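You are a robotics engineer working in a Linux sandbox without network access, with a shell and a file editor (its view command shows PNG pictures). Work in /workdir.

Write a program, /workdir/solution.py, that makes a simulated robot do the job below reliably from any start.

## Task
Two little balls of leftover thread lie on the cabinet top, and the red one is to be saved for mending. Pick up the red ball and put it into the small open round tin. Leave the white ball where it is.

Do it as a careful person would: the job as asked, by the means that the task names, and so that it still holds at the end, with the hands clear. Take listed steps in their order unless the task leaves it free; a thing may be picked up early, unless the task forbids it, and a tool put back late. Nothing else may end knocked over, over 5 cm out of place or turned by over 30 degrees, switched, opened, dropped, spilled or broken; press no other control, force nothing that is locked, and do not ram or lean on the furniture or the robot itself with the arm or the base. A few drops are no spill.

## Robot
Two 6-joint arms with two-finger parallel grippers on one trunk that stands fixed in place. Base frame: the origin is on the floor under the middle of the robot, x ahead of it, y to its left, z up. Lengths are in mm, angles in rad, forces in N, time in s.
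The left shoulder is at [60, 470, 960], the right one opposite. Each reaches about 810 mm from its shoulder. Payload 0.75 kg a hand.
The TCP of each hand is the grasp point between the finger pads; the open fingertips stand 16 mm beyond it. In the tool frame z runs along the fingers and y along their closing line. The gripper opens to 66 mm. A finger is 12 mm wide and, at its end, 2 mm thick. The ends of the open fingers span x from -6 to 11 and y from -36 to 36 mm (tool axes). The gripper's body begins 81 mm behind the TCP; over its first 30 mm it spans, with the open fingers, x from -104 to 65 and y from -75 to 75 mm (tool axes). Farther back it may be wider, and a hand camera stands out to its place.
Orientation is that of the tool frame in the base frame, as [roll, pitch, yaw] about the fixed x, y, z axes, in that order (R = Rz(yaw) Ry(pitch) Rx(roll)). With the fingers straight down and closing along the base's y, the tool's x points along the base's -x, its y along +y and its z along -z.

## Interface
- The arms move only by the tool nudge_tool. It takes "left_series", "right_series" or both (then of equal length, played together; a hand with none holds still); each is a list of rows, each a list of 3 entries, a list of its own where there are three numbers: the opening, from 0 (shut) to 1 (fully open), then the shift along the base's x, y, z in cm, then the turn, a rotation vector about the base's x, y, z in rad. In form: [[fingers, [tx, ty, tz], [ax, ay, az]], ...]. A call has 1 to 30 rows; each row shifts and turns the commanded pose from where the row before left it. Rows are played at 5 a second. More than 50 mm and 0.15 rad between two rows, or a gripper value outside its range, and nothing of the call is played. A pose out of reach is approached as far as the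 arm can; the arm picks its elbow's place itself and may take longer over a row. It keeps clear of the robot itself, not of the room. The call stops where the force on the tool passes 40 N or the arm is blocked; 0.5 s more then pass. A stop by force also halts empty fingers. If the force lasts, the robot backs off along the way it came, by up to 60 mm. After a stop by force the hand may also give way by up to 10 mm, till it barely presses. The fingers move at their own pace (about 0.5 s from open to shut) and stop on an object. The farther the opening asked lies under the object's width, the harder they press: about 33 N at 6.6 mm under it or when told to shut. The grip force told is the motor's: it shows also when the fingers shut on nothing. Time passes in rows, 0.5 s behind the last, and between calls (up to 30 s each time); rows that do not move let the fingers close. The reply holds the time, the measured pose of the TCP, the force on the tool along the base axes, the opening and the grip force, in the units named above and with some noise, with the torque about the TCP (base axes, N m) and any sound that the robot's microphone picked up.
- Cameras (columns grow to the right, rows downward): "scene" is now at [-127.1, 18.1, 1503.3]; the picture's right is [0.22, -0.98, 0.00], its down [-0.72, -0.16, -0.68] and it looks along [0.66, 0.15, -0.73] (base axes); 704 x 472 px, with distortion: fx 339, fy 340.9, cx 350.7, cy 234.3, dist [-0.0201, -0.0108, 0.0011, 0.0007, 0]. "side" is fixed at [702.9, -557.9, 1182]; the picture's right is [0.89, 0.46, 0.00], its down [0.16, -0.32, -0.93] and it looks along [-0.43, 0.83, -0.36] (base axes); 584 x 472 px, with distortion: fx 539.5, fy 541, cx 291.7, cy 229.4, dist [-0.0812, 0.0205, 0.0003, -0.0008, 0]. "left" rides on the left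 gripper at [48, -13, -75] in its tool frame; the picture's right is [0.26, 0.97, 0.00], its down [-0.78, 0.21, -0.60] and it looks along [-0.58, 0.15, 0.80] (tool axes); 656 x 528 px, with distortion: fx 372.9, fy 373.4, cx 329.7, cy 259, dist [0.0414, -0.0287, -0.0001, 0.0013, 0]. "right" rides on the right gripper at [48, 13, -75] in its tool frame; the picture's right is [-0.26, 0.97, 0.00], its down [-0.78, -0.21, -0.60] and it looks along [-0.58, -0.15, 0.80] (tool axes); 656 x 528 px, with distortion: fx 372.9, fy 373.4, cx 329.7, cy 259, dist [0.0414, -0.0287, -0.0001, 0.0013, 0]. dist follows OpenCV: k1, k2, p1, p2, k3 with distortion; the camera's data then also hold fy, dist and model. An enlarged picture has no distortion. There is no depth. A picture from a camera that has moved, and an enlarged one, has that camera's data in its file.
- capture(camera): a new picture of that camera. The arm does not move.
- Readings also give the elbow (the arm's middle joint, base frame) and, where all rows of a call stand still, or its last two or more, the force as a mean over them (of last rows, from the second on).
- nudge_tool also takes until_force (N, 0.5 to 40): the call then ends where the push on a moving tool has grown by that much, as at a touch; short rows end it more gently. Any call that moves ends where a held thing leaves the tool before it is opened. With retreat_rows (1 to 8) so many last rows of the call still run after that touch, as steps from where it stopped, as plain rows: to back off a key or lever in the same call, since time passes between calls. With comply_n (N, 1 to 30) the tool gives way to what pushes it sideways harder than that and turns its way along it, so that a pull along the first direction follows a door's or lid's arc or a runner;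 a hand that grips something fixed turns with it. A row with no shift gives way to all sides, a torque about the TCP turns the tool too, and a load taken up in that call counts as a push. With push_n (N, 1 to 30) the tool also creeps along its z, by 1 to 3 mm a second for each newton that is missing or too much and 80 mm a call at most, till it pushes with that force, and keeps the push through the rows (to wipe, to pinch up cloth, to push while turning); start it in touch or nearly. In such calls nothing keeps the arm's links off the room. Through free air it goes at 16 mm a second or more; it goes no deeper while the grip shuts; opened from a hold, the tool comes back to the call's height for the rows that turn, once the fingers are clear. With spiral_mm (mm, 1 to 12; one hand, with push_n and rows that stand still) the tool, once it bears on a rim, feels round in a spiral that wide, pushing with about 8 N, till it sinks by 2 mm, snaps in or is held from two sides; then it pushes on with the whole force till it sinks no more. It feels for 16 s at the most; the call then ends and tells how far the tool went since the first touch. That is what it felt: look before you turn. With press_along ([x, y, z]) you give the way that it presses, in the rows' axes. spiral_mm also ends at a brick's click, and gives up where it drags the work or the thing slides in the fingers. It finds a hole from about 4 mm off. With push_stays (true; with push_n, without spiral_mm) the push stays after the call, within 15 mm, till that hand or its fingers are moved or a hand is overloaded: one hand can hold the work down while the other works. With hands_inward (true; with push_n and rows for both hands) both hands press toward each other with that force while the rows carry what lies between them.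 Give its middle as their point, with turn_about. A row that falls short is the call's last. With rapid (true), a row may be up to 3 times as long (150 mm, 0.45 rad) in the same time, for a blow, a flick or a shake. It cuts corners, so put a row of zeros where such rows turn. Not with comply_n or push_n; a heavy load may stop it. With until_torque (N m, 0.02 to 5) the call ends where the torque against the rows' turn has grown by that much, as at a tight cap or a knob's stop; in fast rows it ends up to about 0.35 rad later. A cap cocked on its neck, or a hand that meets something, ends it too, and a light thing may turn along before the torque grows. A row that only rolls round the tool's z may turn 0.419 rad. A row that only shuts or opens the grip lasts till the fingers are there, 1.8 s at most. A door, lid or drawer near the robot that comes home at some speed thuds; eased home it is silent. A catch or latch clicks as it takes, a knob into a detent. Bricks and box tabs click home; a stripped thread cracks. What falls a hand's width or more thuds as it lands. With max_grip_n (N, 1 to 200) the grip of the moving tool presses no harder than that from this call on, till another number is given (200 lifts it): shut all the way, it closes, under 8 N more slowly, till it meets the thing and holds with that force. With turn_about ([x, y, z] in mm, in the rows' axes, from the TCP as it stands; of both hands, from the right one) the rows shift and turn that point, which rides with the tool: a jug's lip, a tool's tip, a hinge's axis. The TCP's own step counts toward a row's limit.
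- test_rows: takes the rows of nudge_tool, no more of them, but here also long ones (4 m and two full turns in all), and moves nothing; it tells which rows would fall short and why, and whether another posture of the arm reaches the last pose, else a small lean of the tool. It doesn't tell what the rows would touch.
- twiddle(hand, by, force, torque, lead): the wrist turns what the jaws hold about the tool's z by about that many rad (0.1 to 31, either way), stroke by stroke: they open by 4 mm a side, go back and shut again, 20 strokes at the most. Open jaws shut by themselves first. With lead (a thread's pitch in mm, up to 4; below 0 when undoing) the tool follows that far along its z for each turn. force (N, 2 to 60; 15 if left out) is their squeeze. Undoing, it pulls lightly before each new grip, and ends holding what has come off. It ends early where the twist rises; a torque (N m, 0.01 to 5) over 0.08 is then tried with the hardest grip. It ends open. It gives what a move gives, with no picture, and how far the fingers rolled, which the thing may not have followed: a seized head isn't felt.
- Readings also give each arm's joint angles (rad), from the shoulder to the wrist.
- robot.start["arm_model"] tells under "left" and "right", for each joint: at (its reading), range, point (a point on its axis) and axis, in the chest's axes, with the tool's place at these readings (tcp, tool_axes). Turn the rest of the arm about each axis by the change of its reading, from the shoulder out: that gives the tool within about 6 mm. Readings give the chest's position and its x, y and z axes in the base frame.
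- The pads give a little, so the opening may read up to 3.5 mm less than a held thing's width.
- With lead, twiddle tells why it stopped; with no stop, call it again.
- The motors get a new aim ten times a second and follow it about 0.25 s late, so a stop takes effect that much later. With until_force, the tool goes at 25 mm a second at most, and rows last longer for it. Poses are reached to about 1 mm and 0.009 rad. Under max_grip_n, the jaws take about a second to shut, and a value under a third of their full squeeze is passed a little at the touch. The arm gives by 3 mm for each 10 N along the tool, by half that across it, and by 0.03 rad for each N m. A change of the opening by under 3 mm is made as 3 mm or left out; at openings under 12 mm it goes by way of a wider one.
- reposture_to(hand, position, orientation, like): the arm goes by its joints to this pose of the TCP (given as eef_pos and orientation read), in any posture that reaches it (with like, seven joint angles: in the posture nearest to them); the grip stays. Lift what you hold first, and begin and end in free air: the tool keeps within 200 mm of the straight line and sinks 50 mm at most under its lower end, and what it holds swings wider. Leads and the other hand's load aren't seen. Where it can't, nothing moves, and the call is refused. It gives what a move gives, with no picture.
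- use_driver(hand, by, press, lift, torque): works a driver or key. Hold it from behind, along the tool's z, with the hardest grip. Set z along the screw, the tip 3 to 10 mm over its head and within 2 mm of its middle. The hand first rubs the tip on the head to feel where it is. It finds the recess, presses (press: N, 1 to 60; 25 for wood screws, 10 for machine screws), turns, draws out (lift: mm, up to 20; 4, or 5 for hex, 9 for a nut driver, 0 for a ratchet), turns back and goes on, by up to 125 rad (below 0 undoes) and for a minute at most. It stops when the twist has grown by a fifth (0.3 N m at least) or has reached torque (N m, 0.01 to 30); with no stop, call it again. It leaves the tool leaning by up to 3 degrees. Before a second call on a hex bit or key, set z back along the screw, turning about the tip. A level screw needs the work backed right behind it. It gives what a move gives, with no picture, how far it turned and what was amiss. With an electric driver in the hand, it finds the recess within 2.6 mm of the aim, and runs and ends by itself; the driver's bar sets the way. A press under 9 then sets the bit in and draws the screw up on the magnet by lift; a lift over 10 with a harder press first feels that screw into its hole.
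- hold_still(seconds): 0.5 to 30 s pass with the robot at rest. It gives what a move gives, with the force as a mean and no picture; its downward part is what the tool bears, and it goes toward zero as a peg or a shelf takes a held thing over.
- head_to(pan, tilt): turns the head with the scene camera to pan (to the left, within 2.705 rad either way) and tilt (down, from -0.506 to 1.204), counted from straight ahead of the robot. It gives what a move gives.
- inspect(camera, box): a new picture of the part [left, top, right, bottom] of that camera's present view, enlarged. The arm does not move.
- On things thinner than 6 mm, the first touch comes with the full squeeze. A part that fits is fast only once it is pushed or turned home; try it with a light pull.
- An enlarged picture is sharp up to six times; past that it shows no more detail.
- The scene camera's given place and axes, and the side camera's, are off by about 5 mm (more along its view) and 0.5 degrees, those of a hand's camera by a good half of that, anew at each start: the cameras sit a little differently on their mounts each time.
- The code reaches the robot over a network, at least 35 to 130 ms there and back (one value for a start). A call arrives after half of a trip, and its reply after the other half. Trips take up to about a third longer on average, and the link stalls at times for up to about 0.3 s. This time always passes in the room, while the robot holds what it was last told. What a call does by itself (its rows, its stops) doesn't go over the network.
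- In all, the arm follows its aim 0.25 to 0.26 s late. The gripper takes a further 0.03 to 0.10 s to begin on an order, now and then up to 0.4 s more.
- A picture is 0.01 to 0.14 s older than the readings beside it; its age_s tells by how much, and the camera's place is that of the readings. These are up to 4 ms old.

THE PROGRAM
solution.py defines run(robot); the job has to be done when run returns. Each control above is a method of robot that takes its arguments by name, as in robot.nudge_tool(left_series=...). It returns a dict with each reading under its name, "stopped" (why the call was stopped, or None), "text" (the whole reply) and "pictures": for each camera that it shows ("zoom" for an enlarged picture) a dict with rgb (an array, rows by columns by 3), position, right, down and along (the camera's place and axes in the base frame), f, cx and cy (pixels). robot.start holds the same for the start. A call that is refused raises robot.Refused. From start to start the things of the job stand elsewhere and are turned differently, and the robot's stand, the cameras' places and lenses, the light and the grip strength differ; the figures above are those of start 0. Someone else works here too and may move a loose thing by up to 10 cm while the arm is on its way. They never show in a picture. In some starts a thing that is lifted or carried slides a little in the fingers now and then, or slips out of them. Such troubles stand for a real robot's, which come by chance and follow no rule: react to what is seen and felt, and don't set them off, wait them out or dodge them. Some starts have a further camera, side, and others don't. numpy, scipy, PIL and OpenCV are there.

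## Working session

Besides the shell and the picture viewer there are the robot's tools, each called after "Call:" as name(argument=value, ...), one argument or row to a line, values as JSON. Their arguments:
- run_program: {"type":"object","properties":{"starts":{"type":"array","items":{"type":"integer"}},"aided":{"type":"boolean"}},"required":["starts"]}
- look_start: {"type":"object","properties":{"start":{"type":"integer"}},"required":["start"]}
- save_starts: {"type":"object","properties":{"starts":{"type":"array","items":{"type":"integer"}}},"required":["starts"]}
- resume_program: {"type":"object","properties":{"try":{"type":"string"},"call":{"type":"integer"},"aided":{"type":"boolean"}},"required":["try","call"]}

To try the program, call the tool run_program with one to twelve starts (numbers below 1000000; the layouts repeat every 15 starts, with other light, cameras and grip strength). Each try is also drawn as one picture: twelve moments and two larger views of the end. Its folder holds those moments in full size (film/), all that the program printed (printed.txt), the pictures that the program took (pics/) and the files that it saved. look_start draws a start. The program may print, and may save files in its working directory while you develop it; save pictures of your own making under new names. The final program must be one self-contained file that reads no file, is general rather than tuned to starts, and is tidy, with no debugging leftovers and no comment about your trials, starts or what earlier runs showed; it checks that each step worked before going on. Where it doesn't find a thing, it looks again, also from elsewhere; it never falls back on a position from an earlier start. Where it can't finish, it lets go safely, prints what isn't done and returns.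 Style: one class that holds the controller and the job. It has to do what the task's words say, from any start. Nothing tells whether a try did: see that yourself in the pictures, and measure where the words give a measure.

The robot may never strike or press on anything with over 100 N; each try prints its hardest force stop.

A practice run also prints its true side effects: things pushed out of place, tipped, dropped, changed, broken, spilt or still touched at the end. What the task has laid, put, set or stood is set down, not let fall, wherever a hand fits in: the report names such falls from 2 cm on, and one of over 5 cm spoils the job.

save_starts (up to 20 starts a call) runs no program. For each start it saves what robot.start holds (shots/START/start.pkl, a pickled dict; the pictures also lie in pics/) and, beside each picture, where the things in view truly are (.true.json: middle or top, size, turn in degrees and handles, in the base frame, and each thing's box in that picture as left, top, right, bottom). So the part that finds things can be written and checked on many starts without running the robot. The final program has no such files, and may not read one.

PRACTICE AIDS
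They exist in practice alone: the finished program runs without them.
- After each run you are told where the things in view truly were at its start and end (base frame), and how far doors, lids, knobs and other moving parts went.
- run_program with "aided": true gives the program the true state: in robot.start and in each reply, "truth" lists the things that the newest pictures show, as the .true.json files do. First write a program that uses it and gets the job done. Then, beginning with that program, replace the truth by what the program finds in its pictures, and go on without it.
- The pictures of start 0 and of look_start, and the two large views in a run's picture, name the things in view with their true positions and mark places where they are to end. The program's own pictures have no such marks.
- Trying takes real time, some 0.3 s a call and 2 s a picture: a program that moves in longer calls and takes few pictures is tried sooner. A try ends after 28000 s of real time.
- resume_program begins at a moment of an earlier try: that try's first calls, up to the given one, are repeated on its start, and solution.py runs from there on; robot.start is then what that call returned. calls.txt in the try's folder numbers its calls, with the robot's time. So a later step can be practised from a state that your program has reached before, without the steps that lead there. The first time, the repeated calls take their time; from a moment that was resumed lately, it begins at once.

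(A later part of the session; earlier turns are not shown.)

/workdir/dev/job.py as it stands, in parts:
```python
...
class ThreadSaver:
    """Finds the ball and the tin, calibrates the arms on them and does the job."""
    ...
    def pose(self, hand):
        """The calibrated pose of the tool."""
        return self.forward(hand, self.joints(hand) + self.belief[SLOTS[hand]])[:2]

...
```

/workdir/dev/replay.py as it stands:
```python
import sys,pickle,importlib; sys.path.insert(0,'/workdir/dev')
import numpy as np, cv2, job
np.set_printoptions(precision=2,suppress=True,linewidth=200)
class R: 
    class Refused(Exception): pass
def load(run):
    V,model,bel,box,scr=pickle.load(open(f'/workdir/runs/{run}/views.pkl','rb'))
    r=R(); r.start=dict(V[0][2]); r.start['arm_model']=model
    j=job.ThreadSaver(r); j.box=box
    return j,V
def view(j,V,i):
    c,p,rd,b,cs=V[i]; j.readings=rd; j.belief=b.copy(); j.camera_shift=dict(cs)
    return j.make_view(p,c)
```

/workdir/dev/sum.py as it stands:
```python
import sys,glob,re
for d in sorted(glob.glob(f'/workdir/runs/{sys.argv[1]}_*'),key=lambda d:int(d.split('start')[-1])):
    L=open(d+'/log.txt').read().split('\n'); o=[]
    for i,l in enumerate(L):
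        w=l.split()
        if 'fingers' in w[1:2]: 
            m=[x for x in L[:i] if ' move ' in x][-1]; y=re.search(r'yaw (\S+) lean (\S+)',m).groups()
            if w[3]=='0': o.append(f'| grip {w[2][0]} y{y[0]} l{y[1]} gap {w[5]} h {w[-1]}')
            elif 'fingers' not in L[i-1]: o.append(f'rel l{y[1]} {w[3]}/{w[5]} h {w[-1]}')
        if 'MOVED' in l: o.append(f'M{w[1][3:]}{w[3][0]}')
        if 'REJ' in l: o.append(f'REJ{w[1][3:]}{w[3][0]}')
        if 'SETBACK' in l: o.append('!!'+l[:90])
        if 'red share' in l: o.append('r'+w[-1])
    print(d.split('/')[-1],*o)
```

```bash
cd /workdir && python3 dev/sum.py 013; cat runs/013_start301/log.txt | head -5; cat runs/013_start300/log.txt
```

```text
013_start300 !!  10.3 SETBACK(inject) ('slip', 52, 1.5) | grip l y-46 l43 gap 23.4 h 12.2 r0.13 !!  32.7 SETBACK the red ball did not come up with the fingers REJ#8t rel l3 49.5/48.1 h 0.7 M#12b | grip l y-127 l-0 gap 20.5 h 0.4 r0.99 !!  90.7 SETBACK the ball has slipped out of the fingers M#20b | grip l y-58 l20 gap 11.6 h 7.5 r0.71 rel l6 17.6/17.7 h 23.0 r0.21 | grip l y-44 l6 gap 11.6 h 73.9 !! 138.8 SETBACK the ball did not leave the fingers rel l3 49.5/49.8 h 1.9 M#35b | grip l y-54 l-0 gap 11.0 h 6.6 r0.72 rel l3 16.8/16.9 h 20.3 r0.51 | grip l y-44 l3 gap 11.4 h 69.8 !! 200.3 SETBACK the ball did not leave the fingers rel l9 49.5/49.6 h 1.7 M#49b | grip l y-52 l9 gap 11.0 h 3.6 r0.83 rel l3 16.8/16.9 h 27.1 r0.00 M#59b
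013_start301 !!   4.0 SETBACK the right arm does not reach [ 353.    1. 1007.] !!   4.0 SETBACK the right arm does not reach [ 353.    1. 1007.] !!   4.0 SETBACK the right arm does not reach [ 353.    1. 1007.] !!   4.0 SETBACK the right arm does not reach [ 353.    1. 1007.] !!   4.0 SETBACK the right arm does not reach [ 353.    1. 1007.] !!   4.0 SETBACK the right arm does not reach [ 353.    1. 1007.] !!   4.0 SETBACK the right arm does not reach [ 353.    1. 1007.] !!   4.0 SETBACK the right arm does not reach [ 353.    1. 1007.] !!   4.0 SETBACK the right arm does not reach [ 353.    1. 1007.]
013_start302 !!  10.6 SETBACK(inject) ('lost', 2) | grip r y107 l-3 gap 19.1 h 2.6 r1.00 !!  39.5 SETBACK the tin is not where it was rel l3 49.5/49.8 h 7.5 M#12b | grip r y65 l3 gap 21.6 h 6.9 r0.90 rel l-0 26.9/26.3 h 21.2 r0.00 M#22b
013_start303 !!  11.1 SETBACK(inject) ('slip', 52, 1.4) | grip r y-27 l-0 gap 20.1 h 0.4 r1.00 !!  43.9 SETBACK the ball has slipped out of the fingers M#9b | grip l y3 l-3 gap 21.1 h 4.5 r0.99 rel l-0 26.2/26.2 h 21.4 r0.00 M#19b
013_start304 !!  10.7 SETBACK(inject) ('slip', 53, 3.0) | grip r y-3 l-0 gap 20.1 h 3.5 r0.98 !!  42.7 SETBACK the ball has slipped out of the fingers M#9b | grip r y18 l6 gap 20.0 h 3.8 r0.98 rel l-0 25.9/25.9 h 20.8 r0.00 M#19b
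013_start305 !!  10.1 SETBACK(inject) ('tin', 30, 1) | grip r y86 l-0 gap 21.2 h 3.3 r0.98 !!  41.3 SETBACK the right arm stopped in row 5 (right hand): the force on the tool passed i M#11t rel l6 49.5/49.0 h 5.6 M#13b | grip r y75 l6 gap 21.2 h 4.6 r0.95 rel l-0 27.2/27.0 h 23.6 r0.00 M#23b
013_start306 !!  10.5 SETBACK(inject) ('slip', 52, 3.14) | grip r y39 l-6 gap 20.7 h 2.8 r0.98 !!  42.8 SETBACK the ball has slipped out of the fingers M#9b | grip r y-12 l-0 gap 20.5 h 3.4 r1.00 rel l-0 25.1/25.1 h 20.5 r0.00 M#19b
013_start307 !!  10.0 SETBACK(inject) ('lost', 2) | grip l y-77 l9 gap 19.6 h 2.0 r0.99 !!  38.5 SETBACK the tin is not where it was rel l3 49.5/49.1 h 6.7 M#12b | grip l y-94 l3 gap 20.4 h 3.2 r0.98 rel l-0 24.5/24.4 h 22.5 r0.00 M#22b
013_start308 !!  10.2 SETBACK(inject) ('only', 'right') | grip r y38 l-0 gap 22.5 h 1.3 r1.00 rel l20 26.2/26.2 h 26.1 r0.00 M#11b
013_start311 !!  10.7 SETBACK(inject) ('ball', 20, 2) M#4b | grip r y15 l17 gap 22.3 h 2.8 r0.99 rel l23 27.6/27.6 h 28.8 r0.00 M#10b
013_start312 !!  10.8 SETBACK(inject) ('tin', 12, 1) | grip l y-6 l3 gap 20.8 h 2.6 r1.00 rel l-6 25.5/25.6 h 21.7 r0.00 M#10b
013_start313 !!  10.9 SETBACK(inject) ('ball', 70, 1) M#4b | grip l y-29 l20 gap 19.8 h 5.3 r0.76 rel l29 25.8/25.7 h 28.1 r0.00 M#12b
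   2.4 move l [ 245.   258.4 1040. ] yaw -40 lean -0 d 93 err [-0.8  1.3  3.1] rot 9 gap 66.0 F [8.8, -10.3, 6.4]
   4.0 move l [ 230  330 1080] yaw -40 lean -0 d 81 err [-0.4 -1.8  1.7] rot 9 gap 66.0 F [9.0, -8.4, 6.1]
   4.0 SETBACK the right arm does not reach [ 353.    1. 1007.]
   4.0 SETBACK the right arm does not reach [ 353.    1. 1007.]
   4.0 SETBACK the right arm does not reach [ 353.    1. 1007.]
   2.4 move l [ 245.   218.7 1040. ] yaw -40 lean -0 d 112 err [0.7 0.8 3.7] rot 13 gap 65.9 F [7.5, -10.3, 4.4]
   4.2 move l [ 230  330 1080] yaw -40 lean -0 d 117 err [-1.8 -0.7  3.2] rot 8 gap 65.9 F [8.1, -7.8, 4.6]
   6.5 move r [ 245.  -113.1 1040. ] yaw 40 lean -0 d 101 err [-0.  -0.6  1.6] rot 17 gap 65.9 F [8.8, 15.0, 2.6]
   9.1 move r [ 230 -330 1080] yaw 40 lean -0 d 220 err [-0.1  0.1  6.1] rot 13 gap 65.9 F [7.7, 8.2, 5.3]
  10.3    see#1 scene tin 45 w step 588.3   [569.1 149.2] top 775.9  
  10.3    see#1 scene ball 1 w step 569.8   [567.3 -54.1] top 776.0  nw 2
  10.3 SETBACK(inject) ('slip', 52, 1.5)
  13.4 move l [ 245  100 1040] yaw -40 lean -0 d 234 err [  0.5  -0.9 -13.7] rot 31 gap 65.9 F [-6.6, 15.1, -6.6]
  13.4    see#2 left ball 1 w step 3.6   [566.3 -57.6] top 778.8 hd 14.2 nw 176
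  16.9 move l [556.1 153.1 926. ] yaw -33 lean 9 d 329 err [-1.2  2.6 -7.5] rot 14 gap 65.9 F [-25.1, 14.9, -4.3]
  16.9    see#3 left tin 48 w step 5.3   [564.4 149.4] top 772.1 hd 1.5 
  16.9    see#3 left ball 1 p step 0.6   [563.8 -54.6] top 772.5 hd 1.4 nw 176
  19.5 move l [500.2  -0.4 874.5] yaw -40 lean 43 d 172 err [-0.8  4.  -1.9] rot 5 gap 65.9 F [4.0, -4.2, 5.9]
  19.5    see#4 left ball 1 w step 0.5   [564. -55.] top 767.8 hd 1.3 nw 175
  21.2 move l [527.4 -16.9 836.9] yaw -46 lean 43 d 47 err [-0.7 -0.9 -0.2] rot 7 gap 65.9 F [-15.5, 16.3, 2.1]
  21.2    see#5 left ball 1 w step 1.5   [563.  -53.9] top 768.3 hd 1.2 nw 172
  23.2 move l [543.9 -34.  810.3] yaw -46 lean 43 d 36 err [-0.5  1.5 -1.6] rot 5 gap 65.9 F [-17.5, 20.8, 3.9]
  23.2    see#6 left ball 1 w step 0.4   [563.3 -54.3] top 767.8 hd 1.1 nw 168
  25.0 move l [553.6 -44.2 794. ] yaw -46 lean 43 d 20 err [-0.7 -0.1 -1.1] rot 5 gap 50.0 F [-20.5, 21.8, 4.3]
  26.4 move l [557.4 -48.1 788.1] yaw -46 lean 43 d 8 err [-1.4 -0.5 -0.4] rot 6 gap 50.0 F [-18.9, 21.0, 4.9]
  27.4 settled [-0.6 -1.9  4.5]
  30.3 fingers left 0 gap 23.4 force 3.5 tip h 12.2
  32.7 move l [519.6 -10.8 851.5] yaw -46 lean 44 d 80 err [-1.4 -0.5 -2.6] rot 15 gap 22.0 F [16.1, -18.8, -4.5]
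  32.7 red share 0.13
  32.7 SETBACK the red ball did not come up with the fingers
  35.8 move l [400.1   0.8 858.1] yaw -94 lean 3 d 119 err [1.6 1.3 2.8] rot 24 gap 22.0 F [-17.0, 24.9, -2.4]
  35.8    see#8 left tin 26 w step 0.0  REJ [565.  150.7] top 767.8 hd 1.3 
  37.4 move l [400.1   0.8 858.1] yaw -94 lean 3 d 3 err [ 0.2  1.1 -0.9] rot 9 gap 22.0 F [4.5, -6.2, 5.4]
  40.0 move l [399.8  -2.3 798.2] yaw -94 lean 3 d 59 err [-0.6  0.2  0.9] rot 2 gap 22.0 F [2.3, -3.1, 5.4]
  41.5 move l [399.8  -2.7 790.2] yaw -94 lean 3 d 9 err [-0.7 -1.8  6. ] rot 14 gap 22.0 F [5.8, -6.2, 9.3]
  42.9 move l [399.8  -2.7 790.2] yaw -94 lean 3 d 6 err [-0.7 -2.9  5.8] rot 12 gap 22.2 F [-4.5, 3.1, 10.2]
  44.8 move l [399.8  -2.7 790.2] yaw -94 lean 3 d 6 err [ 1.3  3.  -6. ] rot 12 gap 20.3 F [-16.2, 21.6, 6.1]
  45.7 settled [ 1.1  3.5 -5.9]
  47.3 fingers left 49.5 gap 48.1 force 0.0 tip h 0.7
  50.3 move l [401.1   4.9 893.9] yaw -94 lean 2 d 109 err [ 4.9 -3.5  0.4] rot 11 gap 49.2 F [-2.6, 3.2, -6.2]
  53.0 move l [ 245  100 1040] yaw -40 lean -0 d 238 err [-0.3 -0.3  4.4] rot 30 gap 65.9 F [8.8, -15.7, 3.8]
  55.6 move l [ 230  330 1080] yaw -40 lean -0 d 234 err [-1.1  0.4  7.7] rot 16 gap 65.9 F [6.5, -8.5, 6.6]
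  56.7    see#12 scene tin 45 w step 0.1   [564.9 150.6] top 767.7  
  56.7    see#12 scene ball 1 w step 173.7 MOVED  [404.   15.5] top 767.7  nw 130
  59.8 move l [ 245  100 1040] yaw -40 lean -0 d 236 err [  0.4  -1.  -12.8] rot 25 gap 65.9 F [-5.2, 15.4, -6.4]
  59.8    see#13 left ball 1 w step 1.1   [403.   14.9] top 766.9 hd 2.3 nw 133
  63.4 move l [556.5 155.9 914.6] yaw -32 lean 6 d 336 err [-1.3  3.3 -5. ] rot 13 gap 65.9 F [-25.2, 16.3, -4.8]
  63.4    see#14 left tin 48 w step 0.4   [563.9 150.8] top 766.2 hd 0.9 
  67.8 move l [401.2  11.9 896.2] yaw -122 lean -0 d 213 err [ 1.5 -0.8  0.7] rot 37 gap 65.9 F [-19.0, 25.9, -4.2]
  67.8    see#15 left ball 1 w step 2.1   [402.2  16.7] top 767.5 hd 1.0 nw 131
  69.5 move l [400.2  14.1 852.5] yaw -127 lean -0 d 45 err [-0.6 -0.1 -0. ] rot 7 gap 65.9 F [20.1, -26.9, -0.8]
  69.5    see#16 left ball 1 w step 0.2   [402.   16.7] top 767.8 hd 0.9 nw 130
  71.5 move l [400.   14.  815.8] yaw -127 lean -0 d 37 err [-1.3  2.4 -0.1] rot 3 gap 65.9 F [4.2, -4.8, 4.6]
  71.5    see#17 left ball 1 w step 0.1   [402.   16.8] top 767.9 hd 0.9 nw 128
  73.3 move l [400.   14.1 795. ] yaw -127 lean -0 d 21 err [-0.2 -0.   0.8] rot 5 gap 50.9 F [-12.3, 18.4, 3.7]
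  74.9 move l [400.   14.1 787. ] yaw -127 lean -0 d 9 err [-1.3 -0.4 -0.5] rot 6 gap 50.9 F [2.1, -3.3, 4.6]
  75.9 settled [-1.4 -0.  -0.9]
  79.1 fingers left 0 gap 20.5 force 4.0 tip h 0.4
  81.2 move l [398.4  14.8 853.9] yaw -128 lean 0 d 70 err [ 2.9 -1.7  2. ] rot 1 gap 19.4 F [-2.0, 1.7, -8.1]
  81.2 red share 0.99
  84.9 move l [581.5 127.6 856.6] yaw -51 lean 17 d 214 err [-1.6 -1.2 -3.9] rot 31 gap 19.4 F [-24.9, 15.7, -0.3]
  90.7 move l [561.6 155.  859.8] yaw -44 lean 6 d 35 err [-2.2  0.7 -0.2] rot 14 gap 0.0 F [-23.4, 14.6, -2.5]
  90.7 SETBACK the ball has slipped out of the fingers
  92.2 move l [557.  157.8 894.1] yaw -44 lean 5 d 35 err [ 2.4 -1.7  1.4] rot 4 gap 0.0 F [-0.1, -0.4, -8.0]
  95.6 move l [ 245.   156.1 1040. ] yaw -40 lean -0 d 346 err [ 3.2 -1.7 15.6] rot 23 gap 65.9 F [9.1, -13.7, 4.5]
  97.8 move l [ 230  330 1080] yaw -40 lean -0 d 178 err [-3.  -0.6  2.7] rot 22 gap 65.9 F [6.8, -7.9, 6.0]
  98.8    see#20 scene tin 48 w step 0.1   [564.2 152.6] top 767.9  
  98.8    see#20 scene ball 1 w step 207.6 MOVED  [592.2  99.9] top 767.9  nw 46
 101.9 move l [ 245  100 1040] yaw -40 lean -0 d 234 err [ 1.3 -1.9 -9.6] rot 32 gap 65.9 F [-6.6, 15.1, -7.5]
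 101.9    see#21 left ball 1 p step 0.4   [592.4  99.6] top 767.8 hd 1.7 nw 46
 105.5 move l [557.  158.2 915.4] yaw -38 lean 6 d 337 err [-2.4  4.7 -9.1] rot 19 gap 65.9 F [-26.3, 15.6, -4.7]
 105.5    see#22 left tin 46 w step 0.2   [564.1 152.5] top 767.1 hd 0.7 
 105.5    see#22 left ball 1 w step 3.5   [590.1  96.7] top 766.9 hd 0.7 nw 27
 107.9 move l [572.7 132.1 892.2] yaw -64 lean 20 d 38 err [-0.8 -1.5  0.9] rot 19 gap 65.9 F [4.9, -3.3, 5.7]
 107.9    see#23 left tin 21 p step 0.0   [564.5 152.8] top 766.9 hd 0.6 
 107.9    see#23 left ball 1 w step 0.8   [590.   95.9] top 766.5 hd 0.6 nw 25
 109.6 move l [577.3 116.3 849.5] yaw -58 lean 20 d 46 err [1.3 0.5 4. ] rot 22 gap 65.9 F [1.8, -0.1, 5.3]
 109.6    see#24 left tin 21 p step 0.0   [564.6 153.1] top 766.5 hd 0.6 
 109.6    see#24 left ball 1 w step 0.9   [590.5  95.2] top 765.6 hd 0.6 nw 27
 111.9 move l [584.5 104.8 813.9] yaw -58 lean 20 d 41 err [-3.7  2.2 -6.7] rot 19 gap 65.9 F [-24.5, 16.9, 0.7]
 111.9    see#25 left tin 20 p step 0.1   [564.9 153. ] top 765.6 hd 0.6 
 111.9    see#25 left ball 1 w step 6.3   [593.8  89.9] top 765.6 hd 0.6 nw 31
 113.5 move l [587.8  99.5 813.8] yaw -58 lean 20 d 12 err [ 0.9 -0.  -0.4] rot 3 gap 65.9 F [-26.0, 18.3, 1.5]
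 113.5    see#26 left tin 18 p step 0.1   [564.8 153. ] top 765.6 hd 0.5 
 113.5    see#26 left ball 1 w step 3.4   [592.   92.8] top 765.0 hd 0.5 nw 28
 115.4 move l [589.6  96.6 793.9] yaw -58 lean 20 d 19 err [ 1.2 -1.6  2. ] rot 6 gap 50.9 F [-26.4, 18.9, 2.1]
 117.0 move l [591.   94.3 786.4] yaw -58 lean 20 d 10 err [-0.6  1.2 -0.2] rot 2 gap 50.9 F [-15.4, 11.9, 3.9]
 117.9 settled [-0.4  0.4 -0. ]
 121.7 fingers left 0 gap 11.6 force 4.5 tip h 7.5
 123.9 move l [578.8 113.1 851.2] yaw -58 lean 20 d 67 err [ 0.4 -0.4 -3.5] rot 5 gap 11.8 F [24.5, -17.4, -4.1]
 123.9 red share 0.71
 125.8 move l [561.8 156.1 857. ] yaw -44 lean 6 d 48 err [0.7 1.8 1.9] rot 13 gap 11.6 F [-24.8, 17.0, -2.2]
 125.8    see#28 left tin 32 w step 0.5   [563.9 153.9] top 764.5 hd 0.6 
 127.5 move l [563.1 154.7 832.5] yaw -44 lean 6 d 26 err [-1.5  0.4 -0.8] rot 4 gap 11.6 F [5.5, -3.5, 5.9]
 127.5    see#29 left tin 30 w step 0.2   [563.8 154.1] top 763.5 hd 0.5 
 129.2 move l [564.5 153.4 809.7] yaw -44 lean 6 d 22 err [0.5 0.3 1. ] rot 3 gap 11.6 F [-11.6, 6.5, 2.5]
 130.8 move l [565.1 152.8 801.7] yaw -44 lean 6 d 9 err [-0.1 -0.6 -0.3] rot 3 gap 11.6 F [-22.3, 15.0, 1.6]
 131.8 settled [-0.4 -0.6  0.8]
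 133.3 fingers left 17.6 gap 17.7 force 0.2 tip h 23.0
 135.2 fingers left 14.2 gap 14.2 force 0.3 tip h 19.3
 137.2 move l [561.1 155.9 849.8] yaw -44 lean 6 d 51 err [ 0.7 -1.1  3.1] rot 5 gap 14.2 F [0.7, -0.5, -6.5]
 137.2 red share 0.21
 138.8 fingers left 0 gap 11.6 force 3.6 tip h 73.9
 138.8 SETBACK the ball did not leave the fingers
 141.4 move l [399.6   0.7 853.8] yaw -60 lean 3 d 224 err [ 2.4  3.2 -0.3] rot 2 gap 11.6 F [-16.9, 24.3, -2.0]
 143.0 move l [399.6   0.7 853.8] yaw -60 lean 3 d 4 err [ 0.1 -0.9  0.1] rot 3 gap 11.6 F [-16.3, 24.5, -2.0]
 145.6 move l [401.1  -2.  793.9] yaw -60 lean 3 d 60 err [-3.  -0.4  0.7] rot 3 gap 11.6 F [1.4, -0.8, 6.5]
 147.2 move l [401.3  -2.3 785.9] yaw -60 lean 3 d 9 err [-0.3 -4.2  6.4] rot 10 gap 11.8 F [-14.0, 18.2, 7.6]
 148.5 move l [401.3  -2.3 785.9] yaw -60 lean 3 d 8 err [-1.4 -0.1 -2.3] rot 6 gap 11.8 F [7.4, -12.9, 7.0]
 149.5 settled [-1.7  2.8 -2.5]
 151.1 fingers left 49.5 gap 49.8 force 0.0 tip h 1.9
 154.0 move l [398.6   5.4 889.6] yaw -60 lean 2 d 108 err [ 2.9 -2.9 -2.2] rot 1 gap 49.8 F [-2.3, 2.1, -8.6]
 156.6 move l [ 245  100 1040] yaw -40 lean -0 d 239 err [ 1.9 -2.6  8.7] rot 12 gap 65.7 F [8.3, -16.4, 3.4]
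 159.2 move l [ 230  330 1080] yaw -40 lean -0 d 235 err [-0.4  1.   7.6] rot 22 gap 65.7 F [7.3, -8.2, 7.1]
 160.2    see#35 scene tin 46 w step 4.0   [560.6 156.6] top 763.6  
 160.2    see#35 scene ball 1 w step 211.7 MOVED  [394.   17.3] top 763.6  nw 43
 163.3 move l [ 245  100 1040] yaw -40 lean -0 d 236 err [ -0.4  -1.  -12.6] rot 29 gap 65.7 F [-5.7, 15.8, -7.5]
 163.3    see#36 left ball 1 w step 2.2   [393.3  15.3] top 763.1 hd 1.4 nw 37
 166.9 move l [552.8 161.9 910.8] yaw -38 lean 6 d 336 err [-2.   2.4 -5.1] rot 24 gap 65.7 F [-25.1, 15.6, -5.1]
 166.9    see#37 left tin 48 w step 0.0   [560.  156.3] top 762.9 hd 0.5 
 169.9 move l [395.3  12.5 892.9] yaw -54 lean -0 d 218 err [2.3 1.8 1.3] rot 4 gap 65.7 F [-16.9, 25.1, -4.2]
 169.9    see#38 left ball 1 p step 0.1   [393.3  15.2] top 762.9 hd 0.6 nw 37
 171.6 move l [395.3  12.5 847.9] yaw -54 lean -0 d 46 err [-1.2  1.6 -0.1] rot 5 gap 65.7 F [6.0, -4.8, 6.5]
 171.6    see#39 left ball 1 w step 1.6   [392.3  16.4] top 763.0 hd 0.6 nw 31
 173.6 move l [394.3  13.7 811. ] yaw -54 lean -0 d 37 err [-1.7 -0.2 -0.9] rot 4 gap 65.7 F [4.1, -5.8, 5.8]
 173.6    see#40 left ball 1 w step 0.3   [392.4  16.1] top 762.9 hd 0.6 nw 33
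 175.5 move l [394.3  13.4 790.4] yaw -54 lean -0 d 20 err [ 1.5 -1.3  2.7] rot 13 gap 50.7 F [-4.9, 6.0, 4.8]
 177.0 move l [394.3  13.4 782.4] yaw -54 lean -0 d 11 err [-1.9  2.7 -1.9] rot 9 gap 50.7 F [4.9, -4.6, 5.3]
 178.2 move l [394.3  13.4 782.4] yaw -54 lean -0 d 4 err [-0.3 -0.8 -0.1] rot 3 gap 50.7 F [-16.8, 22.1, 1.2]
 179.2 settled [ 0.7 -1.4  1.6]
 182.9 fingers left 0 gap 11.0 force 5.7 tip h 6.6
 185.2 move l [396.3  11.1 849. ] yaw -54 lean 0 d 63 err [ 1.1 -2.2 -0.9] rot 3 gap 10.8 F [6.4, -10.2, -5.5]
 185.2 red share 0.72
 187.9 move l [559.2 158.  855. ] yaw -43 lean 3 d 220 err [-2.5  0.7 -3.7] rot 8 gap 10.8 F [-26.6, 16.8, -2.4]
 187.9    see#42 left tin 30 w step 0.4   [559.8 157.2] top 762.5 hd 0.5 
 189.6 move l [559.7 157.2 830.5] yaw -43 lean 3 d 21 err [-0.7  0.3 -0.6] rot 4 gap 10.8 F [5.1, -3.3, 6.4]
 189.6    see#43 left tin 26 w step 0.1   [559.7 157.2] top 762.4 hd 0.4 
 191.4 move l [560.4 156.5 808.4] yaw -43 lean 3 d 22 err [-1.9  1.5 -1.8] rot 12 gap 10.8 F [-9.0, 7.8, 3.2]
 192.7 move l [560.7 156.2 800.4] yaw -43 lean 3 d 7 err [0.7 0.8 0.9] rot 8 gap 10.8 F [7.8, -4.1, 4.2]
 193.7 settled [0.9 0.2 2.7]
 195.1 fingers left 16.8 gap 16.9 force 0.1 tip h 20.3
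 196.6 fingers left 13.4 gap 14.2 force 0.7 tip h 20.5
 198.7 move l [558.9 159.1 848.5] yaw -44 lean 3 d 50 err [ 1.5 -1.7 -1.5] rot 5 gap 13.9 F [-2.1, 0.9, -7.9]
 198.7 red share 0.51
 200.3 fingers left 0 gap 11.4 force 4.9 tip h 69.8
 200.3 SETBACK the ball did not leave the fingers
 203.1 move l [385.1 -42.3 852.7] yaw -58 lean 9 d 265 err [-1.6  3.4 -4.4] rot 17 gap 11.4 F [-15.2, 26.4, -2.9]
 204.7 move l [385.1 -42.3 852.7] yaw -58 lean 9 d 6 err [ 0.4 -0.7 -0. ] rot 1 gap 11.4 F [-16.9, 26.5, -1.9]
 207.3 move l [390.  -50.1 793.4] yaw -58 lean 9 d 60 err [0.3 0.5 2.2] rot 7 gap 11.6 F [-15.6, 25.2, 4.0]
 208.8 move l [390.7 -51.1 785.4] yaw -58 lean 9 d 10 err [ 0.9 -1.5  7.3] rot 14 gap 11.4 F [-14.5, 25.0, 7.6]
 210.2 move l [390.7 -51.1 785.4] yaw -58 lean 9 d 8 err [ 0.4 -1.5  3.7] rot 11 gap 11.6 F [-13.5, 22.2, 7.7]
 211.4 move l [390.7 -51.1 785.4] yaw -58 lean 9 d 4 err [ 0.6 -1.5  2.5] rot 8 gap 11.6 F [-9.6, 13.3, 8.3]
 212.3 settled [-0.5 -0.3 -1.2]
 213.9 fingers left 49.5 gap 49.6 force 0.0 tip h 1.7
 216.9 move l [381.2 -36.4 888.7] yaw -57 lean 8 d 109 err [ 2.4 -1.9 -8.5] rot 17 gap 49.6 F [-1.8, 1.0, -8.4]
 219.7 move l [ 245  100 1040] yaw -40 lean -0 d 253 err [ 1.3 -1.7 14.7] rot 25 gap 65.5 F [7.9, -14.9, 4.6]
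 222.2 move l [ 230  330 1080] yaw -40 lean -0 d 234 err [-0.5 -0.6  6. ] rot 24 gap 65.5 F [6.7, -7.7, 4.9]
 223.3    see#49 scene tin 48 w step 0.0   [559.7 157.2] top 762.3  
 223.3    see#49 scene ball 1 w step 63.3 MOVED  [389.3 -46.9] top 762.4  nw 45
 226.3 move l [ 245  100 1040] yaw -40 lean -0 d 235 err [  1.8   0.2 -13.3] rot 32 gap 65.5 F [-6.4, 15.9, -7.1]
 226.3    see#50 left ball 1 w step 1.2   [388.6 -47.9] top 762.0 hd 1.2 nw 36
 230.0 move l [552.3 162.9 909.6] yaw -38 lean 6 d 333 err [-3.8 -0.3 -4.9] rot 19 gap 65.5 F [-25.0, 15.7, -4.6]
 230.0    see#51 left tin 48 w step 0.2   [559.4 157.1] top 762.0 hd 0.4 
 233.1 move l [379.4 -36.5 891.8] yaw -52 lean 9 d 261 err [ 2.2  2.5 -0.3] rot 7 gap 65.5 F [-15.5, 26.2, -5.1]
 233.1    see#52 left ball 1 w step 0.4   [388.5 -48.1] top 761.8 hd 0.4 nw 34
 234.8 move l [383.3 -41.5 847.2] yaw -52 lean 9 d 45 err [-3.6  2.9 -3. ] rot 3 gap 65.5 F [-0.8, 2.1, 3.9]
 234.8    see#53 left ball 1 w step 0.3   [388.7 -48.3] top 761.9 hd 0.4 nw 35
 236.8 move l [386.9 -46.  810.7] yaw -52 lean 9 d 35 err [ 0.2 -0.7  0.8] rot 9 gap 65.5 F [-15.3, 23.7, 1.7]
 236.8    see#54 left ball 1 w step 0.6   [389.  -48.8] top 762.2 hd 0.4 nw 37
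 238.7 move l [389.1 -48.8 790.8] yaw -52 lean 9 d 21 err [ 2.3 -1.3  3.9] rot 13 gap 50.5 F [-9.9, 15.6, 3.0]
 240.2 move l [389.8 -49.8 782.9] yaw -52 lean 9 d 12 err [0.5 0.4 0.3] rot 2 gap 50.5 F [4.5, -5.6, 4.8]
 241.2 settled [-0.   1.4 -0.1]
 245.0 fingers left 0 gap 11.0 force 5.7 tip h 3.6
 247.1 move l [383.3 -41.  848.5] yaw -52 lean 8 d 67 err [-0.   0.2 -5.7] rot 13 gap 10.8 F [11.1, -16.7, -5.9]
 247.1 red share 0.83
 250.0 move l [558.5 157.8 854.2] yaw -44 lean 3 d 265 err [-1.5 -2.3  4.7] rot 14 gap 10.8 F [-26.1, 17.4, -2.4]
 250.0    see#56 left tin 33 w step 0.1   [559.5 156.9] top 762.0 hd 0.4 
 251.9 move l [559.4 156.9 830.1] yaw -44 lean 3 d 29 err [-2.2  1.6 -3. ] rot 8 gap 10.8 F [7.9, -5.1, 4.7]
 251.9    see#57 left tin 25 w step 0.1   [559.5 157. ] top 761.9 hd 0.4 
 253.7 move l [560.2 156.3 808. ] yaw -44 lean 3 d 19 err [1.  0.2 2.1] rot 5 gap 10.8 F [-23.5, 14.8, 1.7]
 255.2 move l [560.5 156.  800. ] yaw -44 lean 3 d 10 err [-1.6  1.6 -2.4] rot 2 gap 10.8 F [1.2, -0.3, 3.2]
 256.4 move l [560.5 156.  800. ] yaw -44 lean 3 d 3 err [ 1.5 -0.2  1.5] rot 4 gap 10.8 F [-26.5, 17.2, 1.6]
 257.4 settled [ 2.2 -1.2  2.3]
 258.9 fingers left 16.8 gap 16.9 force 0.1 tip h 27.1
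 260.3 fingers left 13.4 gap 13.9 force 0.1 tip h 26.9
 262.1 move l [562.2 154.6 848.1] yaw -44 lean 3 d 43 err [-0.3 -0.1 -4.3] rot 12 gap 13.9 F [0.0, -0.3, -8.3]
 262.1 red share 0.00
 264.3 move l [560.6 156.2 888.1] yaw -44 lean 3 d 44 err [ 3.6 -2.5  9.6] rot 20 gap 65.9 F [-12.0, 6.9, -7.2]
 265.5 move l [552.8 163.2 909.6] yaw -44 lean 6 d 19 err [-1.7  1.  -8.9] rot 13 gap 65.9 F [28.0, -18.6, 1.7]
 265.5    see#59 left tin 48 w step 0.2   [559.6 156.9] top 762.1 hd 0.4 
 265.5    see#59 left ball 1 w step 266.9 MOVED  [560.6 155.9] top 762.1 hd 0.4 nw 48
 269.2 move l [ 245.   164.4 1040. ] yaw -40 lean -0 d 336 err [ 4.5 -0.5 14.3] rot 22 gap 65.9 F [8.4, -12.5, 4.6]
 271.4 move l [ 230  330 1080] yaw -40 lean -0 d 169 err [-2.9 -1.2  2.7] rot 12 gap 65.9 F [6.2, -7.9, 4.2]
```

Call:
save_starts(
  starts=[301],
)

```text
shots/301: start.pkl, pics/000_scene.true.json, pics/000_right.true.json, pics/000_left.true.json, pics/000_side.true.json
```

View /workdir/runs/013_start301/film.png

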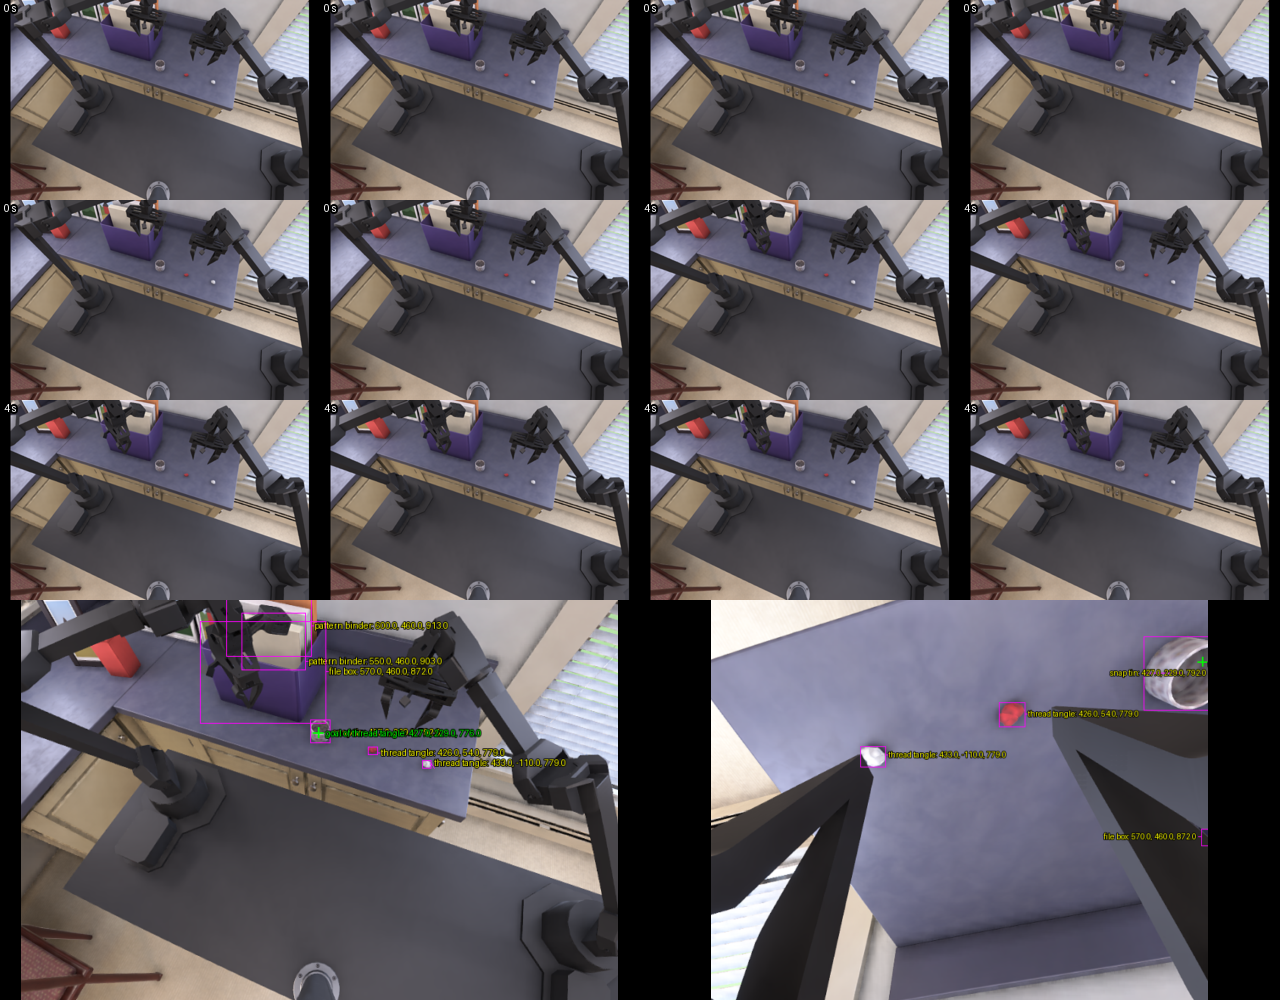

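```bash
cd /workdir/dev && cat > t9.py <<'E'
from replay import *
import glob
for f in ['/workdir/shots/301/start.pkl']+sorted(glob.glob('/workdir/shots/*/start.pkl'),key=lambda s:int(s.split('/')[-2])):
    st=pickle.load(open(f,'rb')); r=R(); r.start=st
    j=job.ThreadSaver(r); o=[]
    for h in job.SIDES:
        p,t=j.pose(h); w=p-200*t[:,2]-j.arms[h]['points'][1]
        o+= [h[0],p.round(0),np.array(st[h+'_joint angles']),'wr %.0f'%np.linalg.norm(w),'tilt %.0f'%np.degrees(np.arccos(-t[2,2]))]
    print(f.split('/')[-2],*o)
st=pickle.load(open('/workdir/shots/301/start.pkl','rb')); print(st['arm_model']['right'])
E
python3 t9.py; cd ..; python3 - <<'E'
import glob,re,numpy as np
np.set_printoptions(precision=1,suppress=True)
for runs in (['008','009','010','011'],['012','013']):
  J=[];D=[]
  for d in sorted(sum([glob.glob(f'/workdir/runs/{r}_*') for r in runs],[])):
    L=open(d+'/log.txt').read().split('\n')
    for i,l in enumerate(L):
        if 'settled' in l:
            s=np.array(re.search(r'\[(.*?)\]',l)[1].split(),float)
            m=re.search(r'move (.) \[(.*?)\] yaw (\S+) lean (\S+) d (\S+) err \[(.*?)\] rot (\S+) gap (\S+) F (.*)',L[i-1])
            e=np.array(m[6].split(),float); J.append(s[2]-e[2])
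            if 'fingers' in L[i+1] and 'fingers' in L[i+2]: D.append(float(L[i+2].split()[-1])-float(L[i+1].split()[-1]))
  J=np.array(J);D=np.array(D); print(runs,len(J),'jump',np.sort(J)[:5],np.sort(J)[-10:],'drift',len(D),np.sort(D)[:5],np.sort(D)[-5:])
E
```

```text
301 l [ 329.  258. 1079.] [ 0.67 -0.04  0.    1.56  0.    1.64  0.66] wr 470 tilt 1 r [354.   1. 999.] [1.01 0.93 0.   0.27 0.   1.94 1.01] wr 606 tilt 0
0 l [401. 218. 998.] [0.64 0.24 0.   1.46 0.   1.45 0.63] wr 489 tilt 1 r [ 272. -105. 1059.] [ 1.05  0.23  0.    1.28 -0.    1.65  1.04] wr 520 tilt 1
1 l [ 304.  288. 1108.] [ 0.64 -0.16  0.    1.59  0.    1.72  0.64] wr 464 tilt 1 r [354.  -7. 996.] [1.   0.83 0.   0.48 0.   1.85 1.  ] wr 600 tilt 1
2 l [350.  54. 997.] [ 0.96  0.56  0.    0.96 -0.    1.63  0.96] wr 562 tilt 1 r [ 378. -320. 1075.] [ 0.44 -0.02  0.    1.54  0.    1.63  0.44] wr 473 tilt 1
3 l [ 340.  101. 1028.] [0.92 0.38 0.   1.16 0.   1.62 0.92] wr 538 tilt 1 r [ 307. -178. 1111.] [0.87 0.1  0.   1.27 0.   1.78 0.87] wr 521 tilt 1
4 l [348.  63. 996.] [0.95 0.53 0.   1.02 0.   1.61 0.95] wr 554 tilt 1 r [ 362. -209.  998.] [ 0.71  0.15  0.    1.58 -0.    1.42  0.71] wr 467 tilt 1
5 l [ 290.   19. 1069.] [1.1  0.65 0.   0.56 0.   1.95 1.1 ] wr 596 tilt 1 r [ 351. -228. 1084.] [0.69 0.08 0.   1.4  0.   1.68 0.69] wr 500 tilt 1
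6 l [ 268.  113. 1074.] [1.04 0.2  0.   1.27 0.   1.68 1.04] wr 520 tilt 1 r [ 307. -178. 1111.] [ 0.87  0.1   0.    1.27 -0.    1.78  0.87] wr 521 tilt 1
7 l [ 411.  397. 1029.] [ 0.2   0.01  0.    1.67 -0.    1.48  0.2 ] wr 450 tilt 1 r [352. -35. 996.] [0.98 0.65 0.   0.81 0.   1.7  0.98] wr 577 tilt 1
8 l [ 342.   94. 1028.] [0.93 0.4  0.   1.12 0.   1.63 0.93] wr 543 tilt 1 r [ 362. -211. 1031.] [0.71 0.14 0.   1.49 0.   1.52 0.71] wr 484 tilt 1
9 l [ 291.    1. 1043.] [1.11 0.71 0.   0.54 0.   1.91 1.11] wr 597 tilt 1 r [ 364. -343. 1047.] [ 0.4  -0.09  0.    1.72 -0.    1.52  0.4 ] wr 439 tilt 1
10 l [350.  54. 997.] [ 0.96  0.56  0.    0.96 -0.    1.64  0.96] wr 562 tilt 1 r [ 324. -264. 1099.] [ 0.66 -0.07  0.    1.52  0.    1.7   0.66] wr 478 tilt 1
11 l [ 341.   96. 1035.] [0.93 0.4  0.   1.1  0.   1.66 0.93] wr 545 tilt 1 r [ 349. -231. 1032.] [0.69 0.06 0.   1.59 0.   1.5  0.69] wr 465 tilt 1
12 l [ 364.  207. 1038.] [0.71 0.15 0.   1.45 0.   1.55 0.71] wr 491 tilt 1 r [352. -40. 997.] [0.98 0.62 0.   0.85 0.   1.68 0.97] wr 574 tilt 1
13 l [ 268.  113. 1080.] [1.04 0.2  0.   1.25 0.   1.71 1.04] wr 525 tilt 1 r [ 332. -123. 1040.] [0.91 0.29 0.   1.24 0.   1.62 0.9 ] wr 524 tilt 1
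14 l [354.   3. 995.] [1.01 0.87 0.   0.41 0.   1.88 1.01] wr 603 tilt 1 r [ 409. -353. 1073.] [ 0.32  0.04  0.    1.48 -0.    1.63  0.32] wr 485 tilt 1
15 l [ 370.  195. 1035.] [0.72 0.2  0.   1.4  0.   1.56 0.72] wr 499 tilt 1 r [ 334. -119.  997.] [ 0.91  0.31  0.    1.36 -0.    1.48  0.91] wr 507 tilt 1
16 l [ 320.  270. 1070.] [ 0.66 -0.1   0.    1.65  0.    1.6   0.65] wr 453 tilt 1 r [351. -46. 997.] [0.97 0.59 0.   0.9  0.   1.66 0.97] wr 568 tilt 1
17 l [ 286.   50. 1064.] [1.08 0.46 0.   0.92 0.   1.79 1.07] wr 567 tilt 1 r [ 342. -304. 1040.] [ 0.53 -0.1   0.    1.75  0.    1.5   0.53] wr 432 tilt 1
18 l [ 282.   69. 1051.] [1.06 0.36 0.   1.1  0.   1.69 1.06] wr 545 tilt 1 r [ 361. -212. 1019.] [0.71 0.14 0.   1.53 0.   1.48 0.71] wr 475 tilt 1
19 l [342.  92. 997.] [0.93 0.41 0.   1.21 0.   1.54 0.93] wr 531 tilt 1 r [ 398. -295. 1050.] [0.48 0.08 0.   1.51 0.   1.57 0.48] wr 480 tilt 1
20 l [345.  80. 996.] [0.94 0.46 0.   1.13 0.   1.57 0.94] wr 541 tilt 1 r [ 336. -249. 1092.] [ 0.68 -0.01  0.    1.48  0.    1.69  0.67] wr 486 tilt 1
21 l [ 280.   77. 1054.] [1.06 0.33 0.   1.14 0.   1.68 1.06] wr 540 tilt 1 r [ 329. -132. 1049.] [0.9  0.26 0.   1.26 0.   1.63 0.9 ] wr 522 tilt 1
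22 l [ 336.  343. 1092.] [ 0.43 -0.17  0.    1.66 -0.    1.67  0.43] wr 451 tilt 1 r [353. -24. 996.] [0.99 0.71 0.   0.7  0.   1.74 0.99] wr 586 tilt 1
23 l [332. 122. 998.] [ 0.91  0.3   0.    1.37 -0.    1.48  0.9 ] wr 504 tilt 1 r [ 326. -140.  997.] [0.89 0.24 0.   1.46 0.   1.45 0.89] wr 488 tilt 1
24 l [ 351.   47. 1034.] [0.97 0.62 0.   0.73 0.   1.81 0.96] wr 585 tilt 1 r [ 361. -278. 1036.] [0.57 0.01 0.   1.65 0.   1.5  0.56] wr 454 tilt 1
25 l [349.  56. 996.] [0.96 0.56 0.   0.97 0.   1.63 0.96] wr 561 tilt 1 r [ 444. -391. 1025.] [0.2  0.12 0.   1.53 0.   1.5  0.2 ] wr 475 tilt 1
26 l [ 339.  104. 1033.] [0.92 0.36 0.   1.16 0.   1.63 0.92] wr 537 tilt 1 r [ 294. -197. 1125.] [ 0.86  0.04  0.    1.31 -0.    1.81  0.86] wr 515 tilt 1
27 l [ 347.  234. 1083.] [0.69 0.05 0.   1.43 0.   1.67 0.69] wr 494 tilt 1 r [350. -52. 997.] [0.96 0.57 0.   0.94 0.   1.64 0.96] wr 564 tilt 1
28 l [ 297.  194. 1100.] [0.86 0.03 0.   1.4  0.   1.72 0.86] wr 499 tilt 0 r [ 338. -104.  997.] [0.92 0.36 0.   1.28 0.   1.51 0.92] wr 519 tilt 1
29 l [ 286.   44. 1045.] [1.08 0.47 0.   0.96 0.   1.73 1.08] wr 563 tilt 1 r [ 444. -367. 1049.] [ 0.26  0.14  0.    1.44 -0.    1.58  0.26] wr 493 tilt 1
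30 l [ 409.  243. 1030.] [0.58 0.2  0.   1.41 0.   1.54 0.57] wr 498 tilt 1 r [ 271. -105. 1080.] [ 1.05  0.23  0.    1.2  -0.    1.72  1.05] wr 531 tilt 1
31 l [ 359.  379. 1100.] [ 0.29 -0.14  0.    1.6  -0.    1.7   0.29] wr 462 tilt 1 r [290.   4. 997.] [1.12 0.66 0.   0.79 0.   1.71 1.12] wr 580 tilt 1
32 l [349.  60. 996.] [0.96 0.54 0.   1.   0.   1.62 0.95] wr 558 tilt 1 r [ 430. -327. 1045.] [0.37 0.13 0.   1.45 0.   1.57 0.36] wr 490 tilt 1
33 l [ 348.   68. 1025.] [0.95 0.51 0.   0.95 0.   1.69 0.95] wr 563 tilt 1 r [ 311. -171. 1115.] [0.87 0.14 0.   1.21 0.   1.81 0.87] wr 530 tilt 1
34 l [ 346.   77. 1024.] [0.94 0.48 0.   1.01 0.   1.67 0.94] wr 556 tilt 1 r [ 330. -257. 1067.] [ 0.67 -0.04  0.    1.6   0.    1.6   0.67] wr 463 tilt 1
301 l [ 329.  258. 1079.] [ 0.67 -0.04  0.    1.56  0.    1.64  0.66] wr 470 tilt 1 r [354.   1. 999.] [1.01 0.93 0.   0.27 0.   1.94 1.01] wr 606 tilt 0
{'at': [1.01299, 0.93218, 0.0, 0.27122, 0.00052, 1.94447, 1.01089], 'range': [[-3.05433, 3.05433], [-1.81514, 1.22173], [0.0, 0.0], [0.03491, 3.10669], [-3.05433, 3.05433], [-1.8326, 2.19911], [-3.05433, 3.05433]], 'point': [[60.0, -470.0, -48.1], [60.0, -470.0, 0.0], [60.0, -470.0, 0.0], [206.3, -235.5, 131.0], [305.1, -77.2, 202.9], [354.5, 2.0, 238.8], [354.1, 1.5, 134.0]], 'axis': [[0.0, 0.0, 1.0], [-0.8484, 0.5294, 0.0], [0.0, 0.0, 0.0], [-0.8484, 0.5294, 0.0], [0.4941, 0.7918, 0.3592], [-0.8485, 0.5292, 0.0004], [-0.0037, -0.0051, -1.0]], 'slides': [False, False, False, False, False, False, False], 'tcp': [353.9, 1.0, 39.0], 'tool_axes': [[-1.0, -0.0013, 0.0029], [-0.0013, 1.0, -0.0051], [-0.0029, -0.0051, -1.0]]}
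['008', '009', '010', '011'] 70 jump [-5.3 -1.4 -1.4 -1.2 -1. ] [1.8 1.8 2.1 2.2 2.5 2.6 2.6 3.7 4.4 5.2] drift 32 [-1.4 -0.5 -0.4 -0.2 -0.1] [0.2 0.2 0.3 0.9 0.9]
['012', '013'] 71 jump [-3.7 -1.3 -1.2 -0.7 -0.7] [1.7 1.7 1.8 2.1 2.2 2.3 2.3 3.5 4.2 4.9] drift 25 [-4.1 -3.7 -0.4 -0.3 -0.2] [0.  0.  0.  0.  0.2]
```

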